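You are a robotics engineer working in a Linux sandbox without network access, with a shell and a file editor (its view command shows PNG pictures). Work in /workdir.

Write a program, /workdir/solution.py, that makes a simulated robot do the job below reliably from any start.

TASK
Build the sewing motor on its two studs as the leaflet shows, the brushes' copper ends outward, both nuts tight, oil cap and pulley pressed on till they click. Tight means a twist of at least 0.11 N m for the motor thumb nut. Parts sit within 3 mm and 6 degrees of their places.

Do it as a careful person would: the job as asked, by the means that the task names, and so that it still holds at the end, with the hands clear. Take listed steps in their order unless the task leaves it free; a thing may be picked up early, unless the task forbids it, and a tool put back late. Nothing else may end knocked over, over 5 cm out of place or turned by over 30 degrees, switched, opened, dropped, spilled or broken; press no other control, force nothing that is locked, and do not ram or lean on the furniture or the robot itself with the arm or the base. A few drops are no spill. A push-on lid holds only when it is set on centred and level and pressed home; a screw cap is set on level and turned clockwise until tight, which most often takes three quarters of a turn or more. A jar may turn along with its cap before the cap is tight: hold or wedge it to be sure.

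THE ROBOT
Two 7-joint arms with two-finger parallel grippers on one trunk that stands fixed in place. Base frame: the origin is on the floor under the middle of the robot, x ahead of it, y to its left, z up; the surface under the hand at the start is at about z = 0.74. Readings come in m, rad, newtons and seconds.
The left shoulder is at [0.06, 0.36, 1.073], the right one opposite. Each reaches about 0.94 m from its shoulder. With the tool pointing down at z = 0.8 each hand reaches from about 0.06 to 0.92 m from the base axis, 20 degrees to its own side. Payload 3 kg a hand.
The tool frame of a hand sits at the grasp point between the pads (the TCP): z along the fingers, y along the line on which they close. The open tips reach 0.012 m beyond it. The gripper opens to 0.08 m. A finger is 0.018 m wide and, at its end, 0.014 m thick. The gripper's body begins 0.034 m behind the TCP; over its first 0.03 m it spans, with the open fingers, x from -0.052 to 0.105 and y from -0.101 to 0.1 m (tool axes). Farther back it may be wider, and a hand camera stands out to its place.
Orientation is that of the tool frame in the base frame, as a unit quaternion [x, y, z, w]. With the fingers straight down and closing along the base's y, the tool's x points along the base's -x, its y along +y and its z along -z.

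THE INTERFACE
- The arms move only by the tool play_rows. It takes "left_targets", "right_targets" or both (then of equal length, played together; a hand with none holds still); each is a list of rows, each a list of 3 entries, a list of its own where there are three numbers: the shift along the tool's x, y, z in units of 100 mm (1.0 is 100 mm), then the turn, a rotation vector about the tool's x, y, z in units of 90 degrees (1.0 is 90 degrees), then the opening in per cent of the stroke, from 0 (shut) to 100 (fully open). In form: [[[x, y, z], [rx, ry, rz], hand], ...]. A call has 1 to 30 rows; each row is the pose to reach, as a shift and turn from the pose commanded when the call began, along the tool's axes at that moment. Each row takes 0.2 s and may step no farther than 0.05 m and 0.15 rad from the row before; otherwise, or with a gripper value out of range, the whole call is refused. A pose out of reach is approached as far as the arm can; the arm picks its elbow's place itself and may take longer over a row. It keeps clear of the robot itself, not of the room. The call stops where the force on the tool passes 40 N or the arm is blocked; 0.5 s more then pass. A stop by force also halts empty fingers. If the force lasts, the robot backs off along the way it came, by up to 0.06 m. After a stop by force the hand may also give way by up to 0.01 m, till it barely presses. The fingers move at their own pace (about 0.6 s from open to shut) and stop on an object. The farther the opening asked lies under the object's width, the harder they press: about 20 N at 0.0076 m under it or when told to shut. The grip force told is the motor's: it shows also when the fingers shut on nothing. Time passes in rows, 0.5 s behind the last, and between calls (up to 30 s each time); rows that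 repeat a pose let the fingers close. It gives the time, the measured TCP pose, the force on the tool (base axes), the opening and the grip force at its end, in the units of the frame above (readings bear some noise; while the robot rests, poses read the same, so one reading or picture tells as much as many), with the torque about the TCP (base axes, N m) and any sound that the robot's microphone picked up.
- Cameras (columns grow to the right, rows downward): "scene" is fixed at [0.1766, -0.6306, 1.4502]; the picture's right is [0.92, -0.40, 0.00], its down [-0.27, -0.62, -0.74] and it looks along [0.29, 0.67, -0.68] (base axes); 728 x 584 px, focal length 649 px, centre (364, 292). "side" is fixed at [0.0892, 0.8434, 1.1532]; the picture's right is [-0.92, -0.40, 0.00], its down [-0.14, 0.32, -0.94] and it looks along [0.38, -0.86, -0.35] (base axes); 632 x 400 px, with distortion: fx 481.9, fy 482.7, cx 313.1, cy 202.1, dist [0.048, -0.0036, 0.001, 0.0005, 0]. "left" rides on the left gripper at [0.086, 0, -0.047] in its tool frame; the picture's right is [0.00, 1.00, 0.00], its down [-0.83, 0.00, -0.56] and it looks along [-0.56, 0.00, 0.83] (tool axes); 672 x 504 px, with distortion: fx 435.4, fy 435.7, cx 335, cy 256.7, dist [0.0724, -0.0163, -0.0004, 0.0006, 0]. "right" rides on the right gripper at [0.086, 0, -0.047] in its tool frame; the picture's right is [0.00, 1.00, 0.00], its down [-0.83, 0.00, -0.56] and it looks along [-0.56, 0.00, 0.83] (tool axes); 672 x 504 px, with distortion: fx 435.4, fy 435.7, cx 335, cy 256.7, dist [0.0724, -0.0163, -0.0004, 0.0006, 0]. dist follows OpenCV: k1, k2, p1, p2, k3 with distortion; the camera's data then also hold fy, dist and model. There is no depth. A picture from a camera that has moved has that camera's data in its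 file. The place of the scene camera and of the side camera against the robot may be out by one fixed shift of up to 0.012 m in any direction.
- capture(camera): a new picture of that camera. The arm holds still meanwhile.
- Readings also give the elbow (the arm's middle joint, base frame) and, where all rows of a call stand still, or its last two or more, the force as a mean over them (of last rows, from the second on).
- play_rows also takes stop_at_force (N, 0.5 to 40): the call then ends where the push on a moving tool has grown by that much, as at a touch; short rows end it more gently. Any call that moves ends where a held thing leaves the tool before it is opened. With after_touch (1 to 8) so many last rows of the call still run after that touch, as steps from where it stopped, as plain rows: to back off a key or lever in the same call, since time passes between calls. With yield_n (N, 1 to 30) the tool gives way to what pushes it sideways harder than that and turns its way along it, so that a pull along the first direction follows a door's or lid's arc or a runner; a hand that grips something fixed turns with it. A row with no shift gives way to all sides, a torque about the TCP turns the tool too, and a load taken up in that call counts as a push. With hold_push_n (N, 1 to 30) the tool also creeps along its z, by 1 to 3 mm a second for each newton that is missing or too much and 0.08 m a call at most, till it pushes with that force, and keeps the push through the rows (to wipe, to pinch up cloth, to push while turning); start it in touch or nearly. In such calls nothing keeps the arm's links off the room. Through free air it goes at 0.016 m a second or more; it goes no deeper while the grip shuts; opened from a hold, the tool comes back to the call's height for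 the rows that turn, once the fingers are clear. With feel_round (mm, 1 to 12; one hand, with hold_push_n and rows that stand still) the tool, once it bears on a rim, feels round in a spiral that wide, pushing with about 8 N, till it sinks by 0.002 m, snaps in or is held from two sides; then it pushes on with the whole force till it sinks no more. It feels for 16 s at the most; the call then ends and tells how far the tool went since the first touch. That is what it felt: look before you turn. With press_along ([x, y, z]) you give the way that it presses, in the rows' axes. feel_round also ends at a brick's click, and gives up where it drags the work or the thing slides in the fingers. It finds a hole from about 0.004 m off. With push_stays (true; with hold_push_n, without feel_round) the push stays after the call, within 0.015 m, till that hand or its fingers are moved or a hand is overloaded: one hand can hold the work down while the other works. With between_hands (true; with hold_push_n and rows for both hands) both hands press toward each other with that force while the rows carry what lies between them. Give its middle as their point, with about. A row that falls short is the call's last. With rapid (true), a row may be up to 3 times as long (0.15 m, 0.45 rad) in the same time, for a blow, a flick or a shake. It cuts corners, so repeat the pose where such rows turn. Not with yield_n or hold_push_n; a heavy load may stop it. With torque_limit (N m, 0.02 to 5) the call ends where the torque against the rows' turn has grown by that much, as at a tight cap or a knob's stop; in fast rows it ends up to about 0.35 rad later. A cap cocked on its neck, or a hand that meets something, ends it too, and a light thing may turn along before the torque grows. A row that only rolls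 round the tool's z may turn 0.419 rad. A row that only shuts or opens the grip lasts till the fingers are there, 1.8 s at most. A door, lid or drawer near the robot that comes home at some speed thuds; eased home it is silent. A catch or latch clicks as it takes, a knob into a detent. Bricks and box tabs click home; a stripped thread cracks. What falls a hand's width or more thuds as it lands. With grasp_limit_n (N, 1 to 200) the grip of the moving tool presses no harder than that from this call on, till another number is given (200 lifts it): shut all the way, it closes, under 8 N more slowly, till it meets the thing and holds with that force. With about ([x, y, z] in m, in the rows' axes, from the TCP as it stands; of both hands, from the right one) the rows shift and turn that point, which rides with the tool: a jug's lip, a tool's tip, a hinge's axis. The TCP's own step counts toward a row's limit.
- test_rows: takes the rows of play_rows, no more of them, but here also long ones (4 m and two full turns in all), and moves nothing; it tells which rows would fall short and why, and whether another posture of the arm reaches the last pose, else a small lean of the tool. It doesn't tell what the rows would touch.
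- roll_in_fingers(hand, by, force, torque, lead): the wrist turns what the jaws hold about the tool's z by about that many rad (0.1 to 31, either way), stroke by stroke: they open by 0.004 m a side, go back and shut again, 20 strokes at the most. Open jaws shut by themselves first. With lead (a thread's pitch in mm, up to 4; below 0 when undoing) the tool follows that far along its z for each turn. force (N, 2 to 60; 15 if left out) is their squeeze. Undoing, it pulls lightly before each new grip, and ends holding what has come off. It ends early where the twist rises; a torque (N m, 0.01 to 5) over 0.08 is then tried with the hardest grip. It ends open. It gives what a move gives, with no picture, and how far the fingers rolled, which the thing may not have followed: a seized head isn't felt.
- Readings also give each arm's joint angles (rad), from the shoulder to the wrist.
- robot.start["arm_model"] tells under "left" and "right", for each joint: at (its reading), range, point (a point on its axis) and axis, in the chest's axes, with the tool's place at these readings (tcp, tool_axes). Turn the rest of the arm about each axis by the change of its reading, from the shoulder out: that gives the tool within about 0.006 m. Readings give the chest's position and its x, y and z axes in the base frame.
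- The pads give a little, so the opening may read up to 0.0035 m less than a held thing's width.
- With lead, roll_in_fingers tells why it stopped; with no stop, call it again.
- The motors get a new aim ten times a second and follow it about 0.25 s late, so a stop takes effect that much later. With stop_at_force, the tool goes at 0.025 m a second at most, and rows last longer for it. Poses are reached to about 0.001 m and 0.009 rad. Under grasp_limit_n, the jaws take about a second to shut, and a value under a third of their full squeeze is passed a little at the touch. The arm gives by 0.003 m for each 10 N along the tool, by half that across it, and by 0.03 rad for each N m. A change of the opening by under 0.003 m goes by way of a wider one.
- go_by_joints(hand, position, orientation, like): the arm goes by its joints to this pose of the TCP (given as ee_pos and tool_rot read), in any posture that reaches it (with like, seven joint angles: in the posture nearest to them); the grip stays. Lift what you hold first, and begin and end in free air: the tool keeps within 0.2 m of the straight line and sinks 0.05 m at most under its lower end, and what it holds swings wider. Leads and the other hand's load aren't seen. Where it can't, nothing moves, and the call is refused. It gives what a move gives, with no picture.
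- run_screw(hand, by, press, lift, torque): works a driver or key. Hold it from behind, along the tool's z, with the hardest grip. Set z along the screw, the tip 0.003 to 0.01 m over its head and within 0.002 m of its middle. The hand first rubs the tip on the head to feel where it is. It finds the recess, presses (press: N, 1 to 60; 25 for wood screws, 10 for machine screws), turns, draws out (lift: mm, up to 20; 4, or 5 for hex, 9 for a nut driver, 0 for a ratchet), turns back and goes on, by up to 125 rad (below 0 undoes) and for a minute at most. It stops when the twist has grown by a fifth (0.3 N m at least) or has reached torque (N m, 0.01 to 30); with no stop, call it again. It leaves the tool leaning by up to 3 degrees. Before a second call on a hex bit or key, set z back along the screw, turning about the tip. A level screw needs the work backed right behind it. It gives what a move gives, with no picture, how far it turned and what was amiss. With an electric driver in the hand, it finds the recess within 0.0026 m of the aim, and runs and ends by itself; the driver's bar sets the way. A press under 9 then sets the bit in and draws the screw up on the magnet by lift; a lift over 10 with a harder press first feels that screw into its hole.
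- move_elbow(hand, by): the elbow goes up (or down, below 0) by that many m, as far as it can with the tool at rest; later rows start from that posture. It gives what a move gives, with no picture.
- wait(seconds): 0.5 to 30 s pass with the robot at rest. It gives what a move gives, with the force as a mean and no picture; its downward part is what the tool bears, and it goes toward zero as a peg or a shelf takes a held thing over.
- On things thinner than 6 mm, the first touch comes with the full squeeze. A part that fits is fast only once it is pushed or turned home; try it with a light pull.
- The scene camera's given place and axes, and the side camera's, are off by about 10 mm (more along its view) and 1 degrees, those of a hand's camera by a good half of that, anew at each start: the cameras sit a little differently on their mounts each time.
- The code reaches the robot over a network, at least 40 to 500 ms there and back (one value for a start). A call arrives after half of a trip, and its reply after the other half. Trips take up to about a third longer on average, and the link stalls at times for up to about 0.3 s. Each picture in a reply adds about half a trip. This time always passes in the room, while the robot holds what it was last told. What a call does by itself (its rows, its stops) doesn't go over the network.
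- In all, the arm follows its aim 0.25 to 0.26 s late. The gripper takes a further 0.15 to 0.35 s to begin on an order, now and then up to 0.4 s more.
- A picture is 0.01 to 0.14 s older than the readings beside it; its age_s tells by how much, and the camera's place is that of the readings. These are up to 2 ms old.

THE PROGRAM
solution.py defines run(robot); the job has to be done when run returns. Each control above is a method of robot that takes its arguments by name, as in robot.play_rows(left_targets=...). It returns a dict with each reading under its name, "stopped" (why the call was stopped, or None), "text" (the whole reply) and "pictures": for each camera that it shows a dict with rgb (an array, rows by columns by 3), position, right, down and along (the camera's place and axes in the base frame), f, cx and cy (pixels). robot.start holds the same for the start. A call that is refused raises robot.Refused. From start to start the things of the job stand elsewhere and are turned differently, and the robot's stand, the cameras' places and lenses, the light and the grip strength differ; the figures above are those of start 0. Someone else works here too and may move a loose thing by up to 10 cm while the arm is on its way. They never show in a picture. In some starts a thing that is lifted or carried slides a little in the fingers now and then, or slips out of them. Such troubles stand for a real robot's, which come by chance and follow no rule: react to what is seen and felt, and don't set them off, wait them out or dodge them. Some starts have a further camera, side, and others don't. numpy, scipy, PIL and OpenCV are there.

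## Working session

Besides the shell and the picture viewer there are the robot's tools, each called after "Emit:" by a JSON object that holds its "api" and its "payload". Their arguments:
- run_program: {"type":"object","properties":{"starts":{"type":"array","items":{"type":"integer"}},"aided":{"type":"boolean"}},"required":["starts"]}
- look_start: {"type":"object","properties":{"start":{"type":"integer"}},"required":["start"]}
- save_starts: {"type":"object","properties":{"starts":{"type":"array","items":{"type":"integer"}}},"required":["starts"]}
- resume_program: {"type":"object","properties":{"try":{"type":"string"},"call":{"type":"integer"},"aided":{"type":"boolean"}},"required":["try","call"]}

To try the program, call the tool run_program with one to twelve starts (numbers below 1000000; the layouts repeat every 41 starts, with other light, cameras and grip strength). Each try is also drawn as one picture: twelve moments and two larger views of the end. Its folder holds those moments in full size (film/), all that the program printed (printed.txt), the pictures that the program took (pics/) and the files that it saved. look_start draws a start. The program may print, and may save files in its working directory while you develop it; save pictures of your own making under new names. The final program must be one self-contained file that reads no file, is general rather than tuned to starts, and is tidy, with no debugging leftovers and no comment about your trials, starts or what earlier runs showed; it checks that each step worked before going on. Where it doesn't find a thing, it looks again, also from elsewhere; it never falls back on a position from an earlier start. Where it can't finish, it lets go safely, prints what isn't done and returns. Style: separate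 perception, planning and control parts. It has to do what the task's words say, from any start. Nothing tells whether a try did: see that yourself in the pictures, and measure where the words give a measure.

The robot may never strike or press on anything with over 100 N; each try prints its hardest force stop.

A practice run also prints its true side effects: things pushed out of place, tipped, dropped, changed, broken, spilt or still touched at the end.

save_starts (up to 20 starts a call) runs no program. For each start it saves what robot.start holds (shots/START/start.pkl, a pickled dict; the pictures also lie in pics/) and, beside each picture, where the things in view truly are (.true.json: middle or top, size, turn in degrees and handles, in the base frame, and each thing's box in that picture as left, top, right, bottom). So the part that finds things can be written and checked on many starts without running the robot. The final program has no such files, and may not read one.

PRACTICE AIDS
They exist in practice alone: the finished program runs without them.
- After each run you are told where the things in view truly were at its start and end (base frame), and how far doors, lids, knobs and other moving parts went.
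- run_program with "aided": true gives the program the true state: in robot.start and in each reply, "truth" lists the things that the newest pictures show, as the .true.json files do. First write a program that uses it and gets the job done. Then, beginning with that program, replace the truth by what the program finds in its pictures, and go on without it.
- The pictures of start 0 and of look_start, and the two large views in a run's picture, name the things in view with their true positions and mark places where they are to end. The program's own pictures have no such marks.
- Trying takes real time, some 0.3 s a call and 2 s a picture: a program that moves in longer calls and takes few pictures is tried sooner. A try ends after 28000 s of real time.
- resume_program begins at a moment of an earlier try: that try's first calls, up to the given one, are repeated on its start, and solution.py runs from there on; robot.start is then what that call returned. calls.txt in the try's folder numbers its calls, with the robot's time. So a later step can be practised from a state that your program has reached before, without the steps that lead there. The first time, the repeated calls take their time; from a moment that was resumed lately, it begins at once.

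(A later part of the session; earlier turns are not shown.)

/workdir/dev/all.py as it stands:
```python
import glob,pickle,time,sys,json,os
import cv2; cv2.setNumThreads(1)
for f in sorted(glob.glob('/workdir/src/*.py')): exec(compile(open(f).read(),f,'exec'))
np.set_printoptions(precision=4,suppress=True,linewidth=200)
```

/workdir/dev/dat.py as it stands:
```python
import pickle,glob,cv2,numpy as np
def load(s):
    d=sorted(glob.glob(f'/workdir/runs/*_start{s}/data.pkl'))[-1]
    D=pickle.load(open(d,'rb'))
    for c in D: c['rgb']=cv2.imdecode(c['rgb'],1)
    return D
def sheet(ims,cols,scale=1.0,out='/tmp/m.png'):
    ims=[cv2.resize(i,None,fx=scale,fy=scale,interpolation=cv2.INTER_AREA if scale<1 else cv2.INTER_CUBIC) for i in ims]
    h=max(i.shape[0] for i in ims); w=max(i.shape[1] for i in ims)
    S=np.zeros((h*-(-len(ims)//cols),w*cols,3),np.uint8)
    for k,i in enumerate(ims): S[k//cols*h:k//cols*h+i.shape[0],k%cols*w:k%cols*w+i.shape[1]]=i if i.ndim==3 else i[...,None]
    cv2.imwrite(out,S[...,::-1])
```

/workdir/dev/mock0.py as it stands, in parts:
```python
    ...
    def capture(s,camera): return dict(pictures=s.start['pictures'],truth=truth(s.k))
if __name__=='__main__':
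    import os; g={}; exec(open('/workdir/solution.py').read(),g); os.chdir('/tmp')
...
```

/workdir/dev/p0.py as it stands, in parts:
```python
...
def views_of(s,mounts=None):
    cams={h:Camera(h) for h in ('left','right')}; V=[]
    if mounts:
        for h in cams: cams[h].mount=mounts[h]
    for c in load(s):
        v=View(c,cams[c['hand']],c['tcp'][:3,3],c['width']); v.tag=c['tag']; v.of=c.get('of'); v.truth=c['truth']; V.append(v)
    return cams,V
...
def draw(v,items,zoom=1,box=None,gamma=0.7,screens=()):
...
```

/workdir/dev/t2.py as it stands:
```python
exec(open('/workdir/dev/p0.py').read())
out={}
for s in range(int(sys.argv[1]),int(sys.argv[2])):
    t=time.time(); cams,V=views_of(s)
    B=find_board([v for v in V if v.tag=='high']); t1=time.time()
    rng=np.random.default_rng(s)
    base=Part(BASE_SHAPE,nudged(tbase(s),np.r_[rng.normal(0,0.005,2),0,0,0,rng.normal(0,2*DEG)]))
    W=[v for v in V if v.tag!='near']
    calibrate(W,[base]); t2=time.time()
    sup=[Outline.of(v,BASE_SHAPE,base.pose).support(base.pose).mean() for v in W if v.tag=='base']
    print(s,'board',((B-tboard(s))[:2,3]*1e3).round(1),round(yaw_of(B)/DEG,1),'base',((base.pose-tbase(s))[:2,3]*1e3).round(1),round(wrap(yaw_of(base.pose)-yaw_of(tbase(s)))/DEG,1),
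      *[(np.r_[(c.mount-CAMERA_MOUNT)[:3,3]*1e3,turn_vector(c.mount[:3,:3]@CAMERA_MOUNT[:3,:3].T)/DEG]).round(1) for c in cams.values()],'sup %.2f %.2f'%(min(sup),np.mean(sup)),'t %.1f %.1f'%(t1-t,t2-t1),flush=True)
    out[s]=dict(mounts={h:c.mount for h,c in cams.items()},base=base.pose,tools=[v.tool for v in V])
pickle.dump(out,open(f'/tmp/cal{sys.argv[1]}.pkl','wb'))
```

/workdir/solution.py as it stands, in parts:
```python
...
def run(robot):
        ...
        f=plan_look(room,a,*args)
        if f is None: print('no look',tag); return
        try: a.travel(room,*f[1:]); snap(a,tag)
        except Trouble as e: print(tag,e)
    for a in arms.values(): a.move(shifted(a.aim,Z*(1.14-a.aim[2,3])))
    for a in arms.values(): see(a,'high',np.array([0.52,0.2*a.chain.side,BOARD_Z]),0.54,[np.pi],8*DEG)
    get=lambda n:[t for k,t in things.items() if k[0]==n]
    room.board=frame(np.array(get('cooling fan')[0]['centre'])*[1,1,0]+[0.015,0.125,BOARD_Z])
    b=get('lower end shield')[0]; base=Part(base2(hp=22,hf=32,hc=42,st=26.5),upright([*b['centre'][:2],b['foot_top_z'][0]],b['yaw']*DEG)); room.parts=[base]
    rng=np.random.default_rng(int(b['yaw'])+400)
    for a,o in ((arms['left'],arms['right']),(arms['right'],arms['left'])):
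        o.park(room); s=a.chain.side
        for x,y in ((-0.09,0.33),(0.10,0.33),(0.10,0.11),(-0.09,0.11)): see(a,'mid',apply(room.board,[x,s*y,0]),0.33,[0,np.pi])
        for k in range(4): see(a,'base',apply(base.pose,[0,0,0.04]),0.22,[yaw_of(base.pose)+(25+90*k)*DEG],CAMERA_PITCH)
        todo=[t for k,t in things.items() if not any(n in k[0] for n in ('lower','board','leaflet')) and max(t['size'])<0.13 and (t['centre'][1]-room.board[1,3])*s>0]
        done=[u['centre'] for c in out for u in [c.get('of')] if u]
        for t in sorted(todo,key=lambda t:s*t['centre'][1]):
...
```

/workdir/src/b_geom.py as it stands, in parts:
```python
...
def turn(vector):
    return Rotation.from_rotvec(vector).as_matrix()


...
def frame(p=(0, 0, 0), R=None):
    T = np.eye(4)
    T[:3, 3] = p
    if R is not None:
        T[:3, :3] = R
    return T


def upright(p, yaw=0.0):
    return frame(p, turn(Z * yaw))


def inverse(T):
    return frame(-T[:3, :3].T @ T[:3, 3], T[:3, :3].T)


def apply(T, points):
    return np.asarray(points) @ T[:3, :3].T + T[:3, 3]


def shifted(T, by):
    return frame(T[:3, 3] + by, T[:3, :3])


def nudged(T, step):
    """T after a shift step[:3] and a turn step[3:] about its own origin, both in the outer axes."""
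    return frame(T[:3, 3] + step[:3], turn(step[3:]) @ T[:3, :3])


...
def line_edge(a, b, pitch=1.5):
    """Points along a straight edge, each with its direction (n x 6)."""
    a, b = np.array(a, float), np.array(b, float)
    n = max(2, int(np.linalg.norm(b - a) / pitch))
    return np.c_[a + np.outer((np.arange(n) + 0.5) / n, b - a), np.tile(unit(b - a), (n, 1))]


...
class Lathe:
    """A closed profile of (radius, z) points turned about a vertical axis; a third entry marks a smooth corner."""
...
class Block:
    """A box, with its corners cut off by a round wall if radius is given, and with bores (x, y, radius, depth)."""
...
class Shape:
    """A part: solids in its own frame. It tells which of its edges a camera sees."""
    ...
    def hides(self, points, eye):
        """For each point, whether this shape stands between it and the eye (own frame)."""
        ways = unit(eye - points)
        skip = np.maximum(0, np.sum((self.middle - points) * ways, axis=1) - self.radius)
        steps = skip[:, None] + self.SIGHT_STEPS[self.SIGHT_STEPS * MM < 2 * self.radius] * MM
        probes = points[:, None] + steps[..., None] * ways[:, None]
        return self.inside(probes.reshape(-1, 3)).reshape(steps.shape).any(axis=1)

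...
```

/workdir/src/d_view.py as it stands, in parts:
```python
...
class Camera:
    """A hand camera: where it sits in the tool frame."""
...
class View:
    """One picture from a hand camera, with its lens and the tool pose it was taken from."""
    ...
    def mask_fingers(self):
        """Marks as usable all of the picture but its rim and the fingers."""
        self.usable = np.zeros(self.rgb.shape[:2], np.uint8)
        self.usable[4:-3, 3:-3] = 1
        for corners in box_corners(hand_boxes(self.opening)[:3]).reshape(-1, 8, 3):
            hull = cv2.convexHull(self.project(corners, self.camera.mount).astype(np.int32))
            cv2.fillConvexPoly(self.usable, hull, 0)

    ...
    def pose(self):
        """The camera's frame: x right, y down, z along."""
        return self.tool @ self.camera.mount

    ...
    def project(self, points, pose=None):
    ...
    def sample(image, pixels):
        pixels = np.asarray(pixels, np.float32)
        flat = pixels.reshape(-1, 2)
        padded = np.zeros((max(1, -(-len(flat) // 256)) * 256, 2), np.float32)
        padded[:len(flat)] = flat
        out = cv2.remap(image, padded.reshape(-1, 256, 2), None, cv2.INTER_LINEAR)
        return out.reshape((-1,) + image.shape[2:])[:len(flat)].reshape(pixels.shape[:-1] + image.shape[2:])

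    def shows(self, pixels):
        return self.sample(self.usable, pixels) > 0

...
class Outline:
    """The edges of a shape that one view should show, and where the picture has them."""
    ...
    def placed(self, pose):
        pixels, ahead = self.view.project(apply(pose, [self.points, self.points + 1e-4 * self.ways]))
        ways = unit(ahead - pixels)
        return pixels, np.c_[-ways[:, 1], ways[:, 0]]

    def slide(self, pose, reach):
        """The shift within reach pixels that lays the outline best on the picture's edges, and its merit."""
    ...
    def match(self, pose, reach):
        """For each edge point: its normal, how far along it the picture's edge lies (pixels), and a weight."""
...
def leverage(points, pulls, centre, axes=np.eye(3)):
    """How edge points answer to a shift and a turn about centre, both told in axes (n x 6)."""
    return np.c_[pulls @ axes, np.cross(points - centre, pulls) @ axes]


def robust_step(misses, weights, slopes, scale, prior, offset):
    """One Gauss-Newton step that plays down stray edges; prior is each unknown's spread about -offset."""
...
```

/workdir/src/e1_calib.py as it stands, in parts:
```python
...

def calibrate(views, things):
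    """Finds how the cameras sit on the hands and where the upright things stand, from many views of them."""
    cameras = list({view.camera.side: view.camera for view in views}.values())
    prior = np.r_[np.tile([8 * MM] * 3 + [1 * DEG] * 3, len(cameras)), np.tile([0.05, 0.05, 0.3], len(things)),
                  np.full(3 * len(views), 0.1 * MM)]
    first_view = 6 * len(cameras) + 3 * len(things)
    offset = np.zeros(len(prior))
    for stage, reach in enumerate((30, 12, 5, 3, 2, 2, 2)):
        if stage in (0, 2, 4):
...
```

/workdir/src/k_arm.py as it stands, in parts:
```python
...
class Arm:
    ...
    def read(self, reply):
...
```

```bash
cd /workdir; export OMP_NUM_THREADS=1 OPENBLAS_NUM_THREADS=1; cat >> dev/p0.py <<'E'
CAL=pickle.load(open('/workdir/dev/cal.pkl','rb')) if os.path.exists('/workdir/dev/cal.pkl') else {}
def calviews(s):
    cams,V=views_of(s,CAL[s]['mounts'])
    for v,T in zip(V,CAL[s]['tools']): v.tool=T
    return cams,V
E
cat > dev/t3.py <<'E'
exec(open('/workdir/dev/p0.py').read())
ims=[];R=[]
ys=np.arange(33,63,0.1); zs=np.arange(18,-6,-0.1)
for s in range(41,81):
    cams,V=calviews(s)
    for h in cams:
        W=[v for v in V if v.camera.side==h]; v=W[0]; w=np.median([u.opening for u in W])
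        med=np.mean([u.rgb.astype(np.float32) for u in W],0).astype(np.float32)
        pair=[]
        for sg in (-1,1):
            y,z=np.meshgrid(ys+(w*500-40),zs); P=np.stack([0*y+8.8,sg*y,z],-1)*MM
            pair.append(v.sample(med,v.project(P,v.camera.mount)))
        ims.append(pair); R.append(w)
ims=np.array(ims); print(np.min(R),np.max(R))
g=np.log(ims.mean(-1)+20); g=np.array([[ndimage.gaussian_laplace(a,3) for a in p] for p in g]); g/=g.std((2,3),keepdims=True)
ref=g.mean(0)
for it in range(2):
    D=[];A=[]
    for p in g:
        d=[];a=[]
        for k in (0,1):
            m=cv2.matchTemplate(p[k].astype(np.float32),ref[k][25:-25,25:-25].astype(np.float32),cv2.TM_CCOEFF_NORMED); i,j=np.unravel_index(m.argmax(),m.shape); d+=[(j-25)*0.1,-(i-25)*0.1]; a.append(np.roll(p[k],(25-i,25-j),(0,1)))
        D.append(d);A.append(a)
    ref=np.mean(A,0)
D=np.array(D); c=np.c_[(D[:,2]-D[:,0])/2,(D[:,2]+D[:,0])/2,(D[:,1]+D[:,3])/2,(D[:,1]-D[:,3])/2]
print('y centre, half-width, z, dz: std',c.std(0),'max',np.abs(c).max(0),'left mean',c[::2].mean(0),'right',c[1::2].mean(0))
M=ims.mean(0); sheet([(255*(a/255)**0.5).astype(np.uint8) for a in list(M)+list(ims[3])],2,2)
G=M.mean(-1)
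for k in (0,1):
    for z0 in (8,3,-2):
        row=np.abs(np.gradient(G[k][np.argmin(abs(zs-z0))])); pk=[i for i in range(2,len(row)-2) if row[i]>=row[i-2:i+3].max() and row[i]>0.8]; print(k,z0,ys[pk].round(1),row[pk].round(1))
    for y0 in (42,45,48,52):
        row=np.abs(np.gradient(G[k][:,np.argmin(abs(ys-y0))])); pk=[i for i in range(2,len(row)-2) if row[i]>=row[i-2:i+3].max() and row[i]>0.8]; print(k,'y',y0,zs[pk].round(1),row[pk].round(1))
E
python dev/t3.py
```

```text
0.0796 0.0803
y centre, half-width, z, dz: std [0.1482 0.2628 0.3432 0.1985] max [0.8  1.7  1.35 1.4 ] left mean [-0.0013 -0.0162  0.03    0.01  ] right [-0.0112  0.0312  0.0688 -0.0238]
0 8 [37.4 49.6 54.4 59.9 61.2] [ 6.3 14.3  5.6  1.   1.3]
0 3 [34.3 37.  41.4 49.6 54.5 56.7 58.1 61.1 61.6 62.1] [ 4.1  1.8  2.2 14.5  6.1  1.1  1.4  1.7  0.8  1.1]
0 -2 [33.8 37.3 40.1 49.6 52.  53.2 53.8 54.5 57.9 59.  59.6 60.3 61.9] [ 1.1  1.6  0.9 12.   0.9  0.9  1.1  6.3  1.4  1.   1.7  1.5  1.4]
0 y 42 [ 9.6 -5.1] [6.8 0.9]
0 y 45 [ 9.7 -5.  -5.7] [6.6 0.9 0.9]
0 y 48 [ 9.8 -5.5] [6.6 1.3]
0 y 52 [ 9.8  8.8 -0.1 -1.  -1.6 -2.9 -4.1 -4.8 -5.4] [3.2 1.4 1.2 1.3 1.2 1.6 1.3 2.2 2.1]
1 8 [37.5 49.6 54.4 62.4] [ 5.5 12.7  5.   1.1]
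1 3 [33.9 34.5 34.9 35.5 36.8 41.5 49.6 52.7 54.7 59.2 59.8 60.1 60.6 62.3] [ 3.1  4.   3.3  1.9  1.5  2.4 13.1  1.5  5.1  1.1  1.2  1.1  0.8  1. ]
1 -2 [33.5 37.2 40.1 49.8 53.4 54.6 56.  57.  59.1 59.8 61.3 62.1] [ 2.6  1.2  1.2 10.3  1.   4.9  1.1  1.4  1.4  0.9  1.1  0.9]
1 y 42 [9.6] [7.2]
1 y 45 [9.7] [7.7]
1 y 48 [ 9.8 -5.6] [7.4 1.2]
1 y 52 [ 9.9  8.9  4.7  2.   1.  -1.5 -3.4 -4.3 -4.9 -5.6] [2.7 1.3 0.9 1.2 0.8 1.  1.7 2.7 1.3 1.8]
```

View /tmp/m.png

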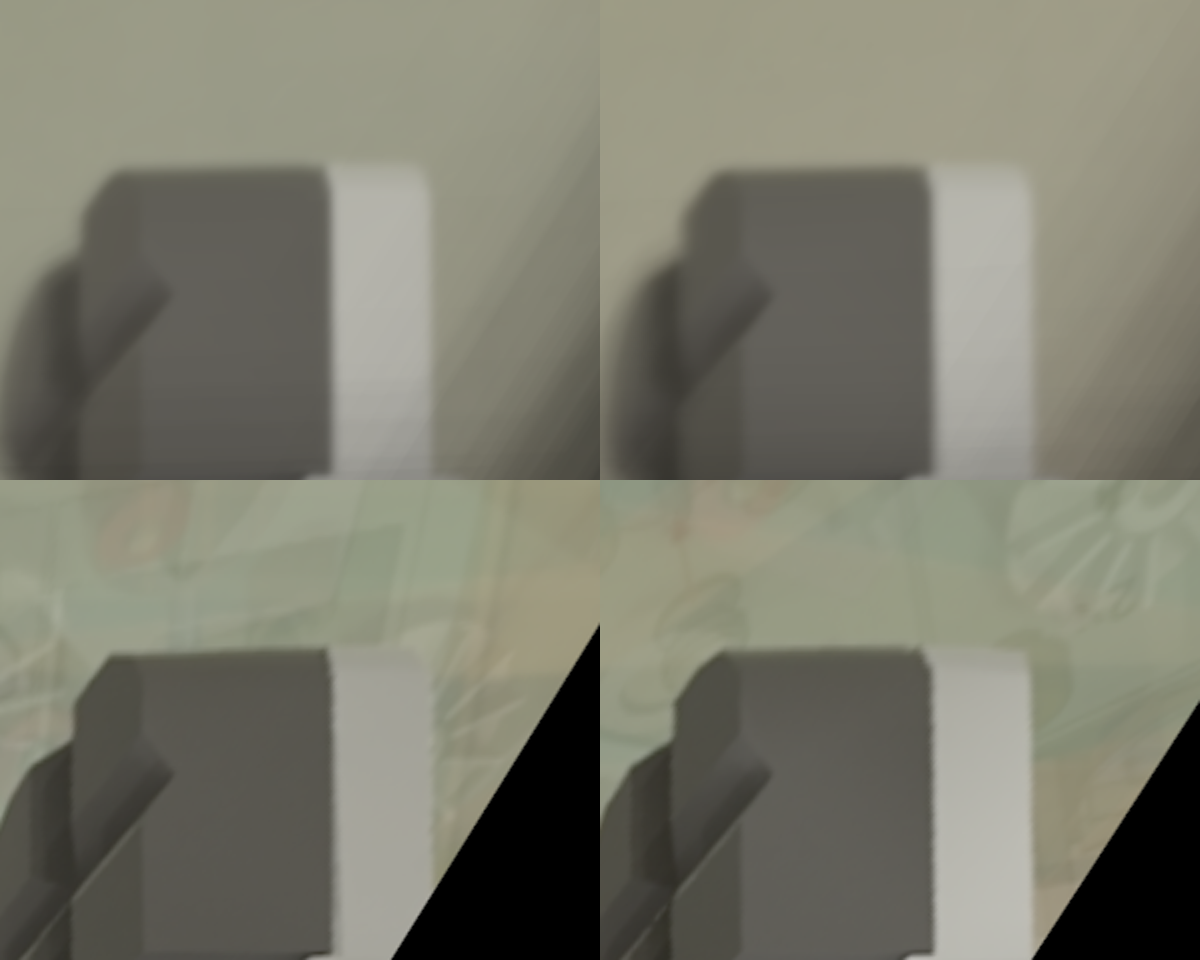

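```bash
cd /workdir; export OMP_NUM_THREADS=1 OPENBLAS_NUM_THREADS=1; python - <<'E'
s=open('src/e1_calib.py').read()
i=s.index('def calibrate')
s=s[:i]+'''def finger_edges(opening):
    """The straight edges that a hand camera sees of its own fingers, in the tool frame."""
    h = opening / 2 / MM
    lines = [((h + 1.5, 9.7), (h + 8.5, 9.7)), ((h + 9.6, -2), (h + 9.6, 8)), ((h + 14.45, -2), (h + 14.45, 8))]
    edges = np.vstack([line_edge((8.8, s * a[0], a[1]), (8.8, s * b[0], b[1]), 0.8) for a, b in lines for s in (1, -1)])
    return edges * [MM, MM, MM, 1, 1, 1]


def calibrate(views, things):
    """Finds how the cameras sit on the hands and where the upright things stand, from many views of them."""
    cameras = list({view.camera.side: view.camera for view in views}.values())
    prior = np.r_[np.tile([8 * MM] * 3 + [1 * DEG] * 3, len(cameras)), np.tile([0.05, 0.05, 0.3], len(things)),
                  np.full(3 * len(views), 0.1 * MM)]
    first_thing, first_view = 6 * len(cameras), 6 * len(cameras) + 3 * len(things)
    offset = np.zeros(len(prior))

    def equations(k, outline, pose, reach):
        view = outline.view
        if reach > 10:
            normals = outline.placed(pose)[1]
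            shift, merit = outline.slide(pose, reach)
            misses, weights = normals @ shift, np.full(len(normals), merit ** 2)
        else:
            normals, misses, weights = outline.match(pose, reach)
        points, pulls = outline.pulls(pose, normals)
        slopes = np.zeros((len(points), len(prior)))
        slopes[:, 6 * cameras.index(view.camera):][:, :6] = -leverage(points, pulls, view.eye, view.tool[:3, :3])
        if k is not None:
            slopes[:, first_thing + 3 * k:][:, :3] = leverage(points, pulls, pose[:3, 3])[:, [0, 1, 5]]
            slopes[:, first_view + 3 * views.index(view):][:, :3] = -pulls
        return misses, weights, slopes

    for stage, reach in enumerate((40, 12, 5, 3, 3, 2, 2, 2)):
        if stage in (0, 2, 5):
            for view in views:
                view.mask_fingers()
            outlines = [(k, Outline.of(view, thing.shape, thing.pose, [t for t in things if t is not thing]))
                        for view in views for k, thing in enumerate(things)]
        rows = [equations(k, outline, things[k].pose, reach) for k, outline in outlines
                if len(outline.points) > (150 if reach > 10 else 20)]
        if stage > 3:
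            rows += [equations(None, Outline(view, finger_edges(view.opening)), view.tool, 2 * reach) for view in views]
        step = robust_step(*map(np.concatenate, zip(*rows)), max(1.0, reach / 2), prior, offset)
        offset += step
        for k, camera in enumerate(cameras):
            camera.mount = nudged(camera.mount, step[6 * k:6 * k + 6])
        for k, thing in enumerate(things):
            x, y, yaw = step[first_thing + 3 * k:][:3]
            thing.pose = nudged(thing.pose, np.array([x, y, 0, 0, 0, yaw]))
        for k, view in enumerate(views):
            view.tool = shifted(view.tool, step[first_view + 3 * k:][:3])
'''
open('src/e1_calib.py','w').write(s)
E
(python dev/t2.py 41 61 > /tmp/a.txt & python dev/t2.py 61 81 > /tmp/b.txt; wait; python -c "
import pickle
a=pickle.load(open('/tmp/cal41.pkl','rb')); a.update(pickle.load(open('/tmp/cal61.pkl','rb'))); pickle.dump(a,open('dev/cal.pkl','wb'))"; cat /tmp/a.txt /tmp/b.txt | grep -o "sup [0-9.]*" | sort | head -3; python dev/t3.py | head -2)
cat > dev/t4.py <<'E'
exec(open('/workdir/dev/p0.py').read())
# crops of near views per kind
crops={}
for s in range(41,81):
    cams,V=calviews(s)
    for v in V:
        if v.tag!='near': continue
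        t=v.of
        if not any(u['name']==t['name'] and u['centre']==t['centre'] for u in v.truth): continue
        crops.setdefault(t['name'],[]).append((s,V.index(v),t,{k:getattr(v,k) for k in ('focal','centre','dist','tool','opening')},cv2.imencode('.png',v.rgb)[1],v.camera.mount,v.camera.side))
pickle.dump(crops,open('/workdir/dev/near.pkl','wb')); print({k:len(v) for k,v in crops.items()})
E
python dev/t4.py; cat >> dev/p0.py <<'E'
def nearviews(name):
    C=pickle.load(open('/workdir/dev/near.pkl','rb')); out=[]
    for s,i,t,f,png,m,h in C[[k for k in C if name in k][0]]:
        v=View.__new__(View); v.__dict__.update(f); v.rgb=cv2.imdecode(png,1); v.camera=Camera(h); v.camera.mount=m; v.mask_fingers(); v.s=s; v.of=t; out.append(v)
    return out
E
python - <<'E'
exec(open('/workdir/dev/p0.py').read())
ims=[]
for n,r,k in (('carbon',36,12),('bush',40,6),('plate',110,6),('field',125,3),('armature',150,3),('upper',110,3),('cap',66,3),('fan',66,3),('wick',56,1),('washer',36,1),('sleeve',36,1)):
    V=nearviews(n)
    for v in V[1::max(1,len(V)//k)][:k]:
        ims.append(cv2.resize(draw(v,[],4,(v.project(np.array(v.of['centre'])),r),0.6),(320,320),interpolation=cv2.INTER_AREA))
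sheet(ims,6)
E
```

```text
sup 0.45
sup 0.47
sup 0.47
0.0796 0.0803
y centre, half-width, z, dz: std [0.1176 0.1451 0.3278 0.1428] max [1.   1.15 2.3  1.2 ] left mean [-0.0025 -0.0425 -0.0175  0.01  ] right [ 0.0388 -0.0238 -0.005   0.025 ]
{'carbon brush': 74, 'bearing bush': 83, 'armature': 79, 'brush plate': 44, 'oil cap': 47, 'felt oil wick': 14, 'upper end shield': 46, 'field stack': 39, 'thrust washer': 9, 'cooling fan': 4, 'stud sleeve': 17}
```

View /tmp/m.png

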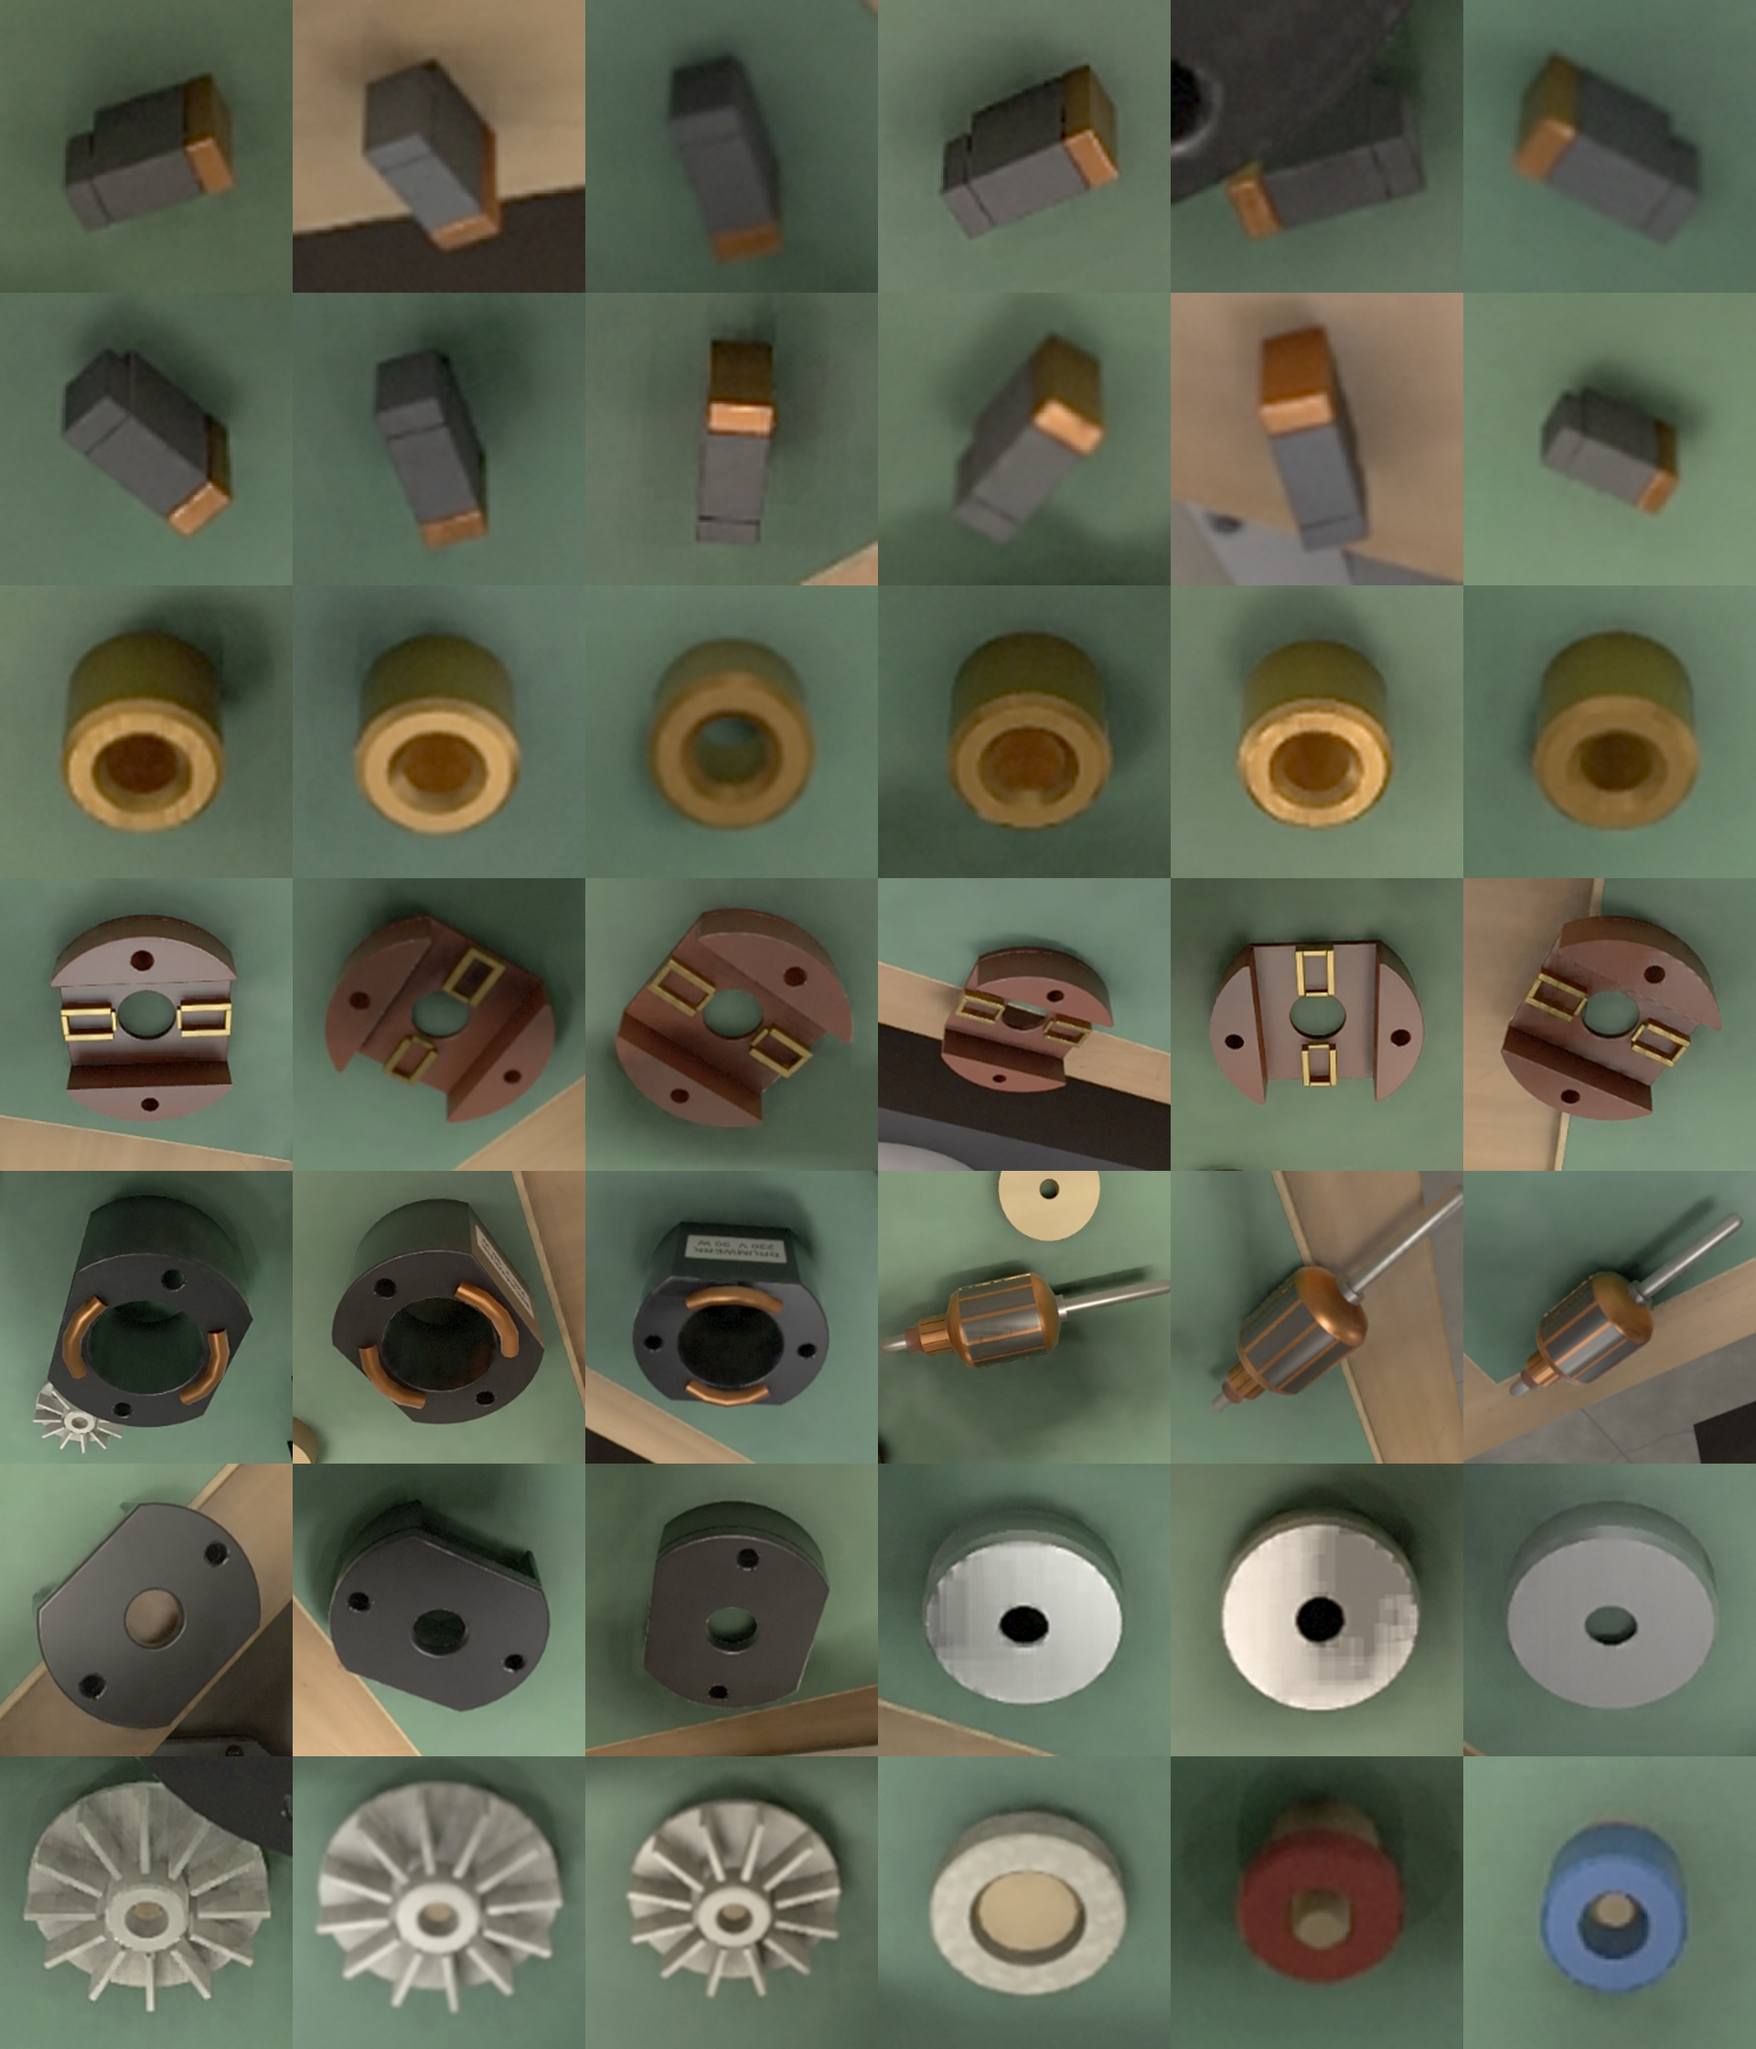

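```bash
cd /workdir; export OMP_NUM_THREADS=1 OPENBLAS_NUM_THREADS=1; cat > dev/dims.py <<'E'
exec(open('/workdir/dev/p0.py').read())
def alledges(sh,eye): 
    E=np.vstack([E for so in sh.solids for E in so.edges(eye/MM)]); E[:,:3]*=MM; return E
def fitdims(build,params,inst,free=(0,1,5),reaches=(5,4,3,2,2,2)):
    """inst: list of [view,pose]"""
    P={k:v+1.2345e-3 for k,v in params.items()}; n=len(P); P0=dict(P)
    for st,reach in enumerate(reaches):
        sh=build(**P); var=[build(**{**P,k:P[k]+1e-4}) for k in P]; rows=[]
        prior=np.r_[np.full(n,1.0 if st>0 else 1e-6),np.tile([(0.003 if k<3 else 0.05) if k in free else 1e-8 for k in range(6)],len(inst))]
        for i,(v,T) in enumerate(inst):
            eye=apply(inverse(T),v.eye); E=alledges(sh,eye); keep=np.flatnonzero(v.shows(v.project(apply(T,E[:,:3])))); keep=keep[~sh.hides(E[keep,:3],eye)]
            O=Outline(v,E[keep]); nr,m,w=O.match(T,reach); pts,pl=O.pulls(T,nr); J=np.zeros((len(m),len(prior)))
            J[:,n+6*i:][:,:6]=leverage(pts,pl,T[:3,3])
            for k,s2 in enumerate(var):
                E2=alledges(s2,eye)
                if len(E2)==len(E): J[:,k]=np.sum(((E2-E)[keep,:3]@T[:3,:3].T)*pl,1)/1e-4
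            rows.append((m,w,J))
        m,w,J=map(np.concatenate,zip(*rows)); step=robust_step(m,w,J,max(1,reach/2),prior,np.zeros(len(prior)))
        for k,key in enumerate(P): P[key]+=step[k]
        for i,it in enumerate(inst): it[1]=nudged(it[1],step[n+6*i:][:6])
    print(build.__name__,len(inst),{k:round(float(v),2) for k,v in P.items()},'med %.2f'%np.median(abs(m[w>.5])),'sup %.2f'%np.mean(w*np.exp(-(m/1.2)**2)),flush=True)
    return build(**P)
def flat(name,n=24):
    return [[v,upright([*v.of['centre'][:2],v.of['foot_top_z'][0]],v.of['yaw']*DEG)] for v in nearviews(name) if v.of['tilt']<1][:n]
def H(z,x=(-35,35),bores=(),R=33.8,W=26.8): return Block(x,(-W,W),z,R,bores)
def brush(w=2.9,l0=8,l1=5.2,l2=7.8,h=12,lc=5.4,hn=3): return Shape(Block((-w,w),(lc,l0),(0,h)),Block((-w,w),(-l1,lc),(0,h)),Block((-w,w),(-l2,-l1),(hn,h)))
def bush(ro=8,h=14,c=0.8,ri=3.3,rc=5,dc=1.7,cb=0.5): return Shape(Lathe([(ri,0),(ro-cb,0,0),(ro,cb),(ro,h-c),(ro-c,h),(rc,h),(ri,h-dc)]))
def plate(R=33.8,W=26.8,hf=3,h=16,gap=19,rb=9.3,rh=3.1,st=26.5,xi=3.8,xo=5.8,hh=7,y0=9.5,y1=11.5,y2=25.3,y3=26.7,h2=5.5):
    s=[H((0,hf),bores=[(0,0,rb,hf)],R=R,W=W)]
    for k in (1,-1):
        s+=[H((hf,h),sorted((k*gap,k*35)),[(k*st,0,rh,h)],R,W)]
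        s+=[Block(sorted((j*xi,j*xo)),sorted((k*y0,k*y3)),(hf,hh)) for j in(1,-1)]
        s+=[Block((-xi,xi),sorted((k*y2,k*y3)),(hf,hh)),Block((-xi,xi),sorted((k*y0,k*y1)),(hf,h2))]
    return Shape(*s)
def field(R=33.8,W=26.8,h=42,rb=18.3,rh=3.1,st=26.5,rc=22,t=2.6,zc=45,a=0.7): return Shape(H((0,h),bores=[(0,0,rb,h),(st,0,rh,h),(-st,0,rh,h)],R=R,W=W))
def shield(R=33.8,W=26.8,h=25,t=7,gap=21,rb=8.6,rh=3.1,st=26.5): return Shape(H((h-t,h),bores=[(0,0,rb,t),(st,0,rh,t),(-st,0,rh,t)],R=R,W=W),H((0,h-t),(gap,35),R=R,W=W),H((0,h-t),(-35,-gap),R=R,W=W))
def cap(ro=17,h=10,ri=4): return Shape(Lathe([(ro-1.5,0),(ro,0),(ro,h),(ri,h),(ri,h-1.5),(ro-1.5,h-1.5)]))
def tube(ro=14,ri=8.5,h=7): return Shape(Lathe([(ri,0),(ro,0),(ro,h),(ri,h)]))
def fan(ro=19,t=1.5,rh=6.5,h=9,ri=3.4): return Shape(Lathe([(ri,0),(ro,0),(ro,t),(rh,t),(rh,h),(ri,h)]))
def armature(rs=3,z1=12,r1=4.5,z2=18,z3=30,z4=37,z5=67,z6=75,z7=78,rc=7.7,rb=17,L=122,r3=13,r6=13,z33=32,z66=73,rk=5):
    return Shape(Lathe([(0,0),(1.9,0),(rs,1.5,0),(rs,z1),(r1,z1),(rc,z2),(rc,z3),(r3,z33,0),(rb,z4),(rb,z5),(r6,z66,0),(rk,z6),(rk,z7),(rs,z7),(rs,L-1.5,0),(1.9,L),(0,L)]))
import inspect
def dflt(f): return {k:p.default for k,p in inspect.signature(f).parameters.items()}
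if __name__=='__main__':
    ims=[]
    for n,f,r,pp in (('carbon',brush,36,{}),('bush',bush,40,{}),('plate',plate,110,{}),('field',field,125,{}),('upper',shield,110,{}),('cap',cap,66,{}),('fan',fan,66,{}),('wick',tube,56,{}),('washer',tube,36,dict(ro=8,ri=3.3,h=4)),('sleeve',tube,36,dict(ro=6,ri=3,h=10)),('armat',armature,150,{})):
        if n=='armat':
            inst=[]
            for v in nearviews(n)[:30]:
                t=v.of
                if t['tilt']<89 or t['tilt']>91: continue
                c=[]
                for k in range(4):
                    T=frame(t['centre'],turn(Z*(t['yaw']+90*k)*DEG)@turn(Y*np.pi/2))@frame(-Z*0.061); T[2,3]=0.769
                    c.append((Outline.of(v,armature(),T).slide(T,3)[1],k,T))
                b=max(c,key=lambda c:c[0]); inst.append([v,b[2]])
        else: inst=flat(n)
        sh=fitdims(f,{**dflt(f),**pp},inst)
        ims+=[cv2.resize(draw(v,[(sh,T)],4,(v.project(np.array(v.of['centre'])),r),0.6),(420,420),interpolation=cv2.INTER_AREA) for v,T in inst[1:3 if n in('carbon','plate','armat','field','bush') else 2]]
    sheet(ims,4)
E
python dev/dims.py
```

```text
brush 24 {'w': 2.93, 'l0': 7.93, 'l1': 5.25, 'l2': 7.63, 'h': 11.67, 'lc': 5.24, 'hn': 3.32} med 0.23 sup 0.58
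bush 24 {'ro': 7.95, 'h': 14.27, 'c': 0.98, 'ri': 4.06, 'rc': 4.84, 'dc': 2.29, 'cb': 1.27} med 0.20 sup 0.75
plate 24 {'R': 33.97, 'W': 26.95, 'hf': 2.62, 'h': 15.77, 'gap': 19.08, 'rb': 9.44, 'rh': 2.98, 'st': 26.55, 'xi': 3.79, 'xo': 5.83, 'hh': 6.59, 'y0': 9.81, 'y1': 11.18, 'y2': 25.32, 'y3': 26.97, 'h2': 5.17} med 0.29 sup 0.67
field 24 {'R': 33.91, 'W': 26.91, 'h': 41.34, 'rb': 18.35, 'rh': 3.21, 'st': 26.62, 'rc': 22.0, 't': 2.6, 'zc': 45.0, 'a': 0.7} med 0.30 sup 0.73
shield 24 {'R': 33.25, 'W': 26.46, 'h': 25.84, 't': 5.1, 'gap': 20.02, 'rb': 8.64, 'rh': 3.25, 'st': 26.31} med 0.40 sup 0.63
cap 24 {'ro': 15.84, 'h': 11.89, 'ri': 3.96} med 0.25 sup 0.71
fan 4 {'ro': 19.91, 't': 0.02, 'rh': 6.48, 'h': 7.55, 'ri': 3.41} med 0.29 sup 0.66
tube 14 {'ro': 14.01, 'ri': 8.48, 'h': 6.22} med 0.23 sup 0.81
tube 9 {'ro': 7.96, 'ri': 3.4, 'h': 2.96} med 0.26 sup 0.71
tube 17 {'ro': 5.87, 'ri': 2.83, 'h': 9.37} med 0.30 sup 0.78
armature 28 {'rs': 3.2, 'z1': 12.05, 'r1': 5.24, 'z2': 18.95, 'z3': 30.09, 'z4': 38.07, 'z5': 67.12, 'z6': 74.95, 'z7': 78.17, 'rc': 7.88, 'rb': 16.91, 'L': 122.18, 'r3': 15.41, 'r6': 13.3, 'z33': 34.04, 'z66': 73.19, 'rk': 5.45} med 0.32 sup 0.60
```

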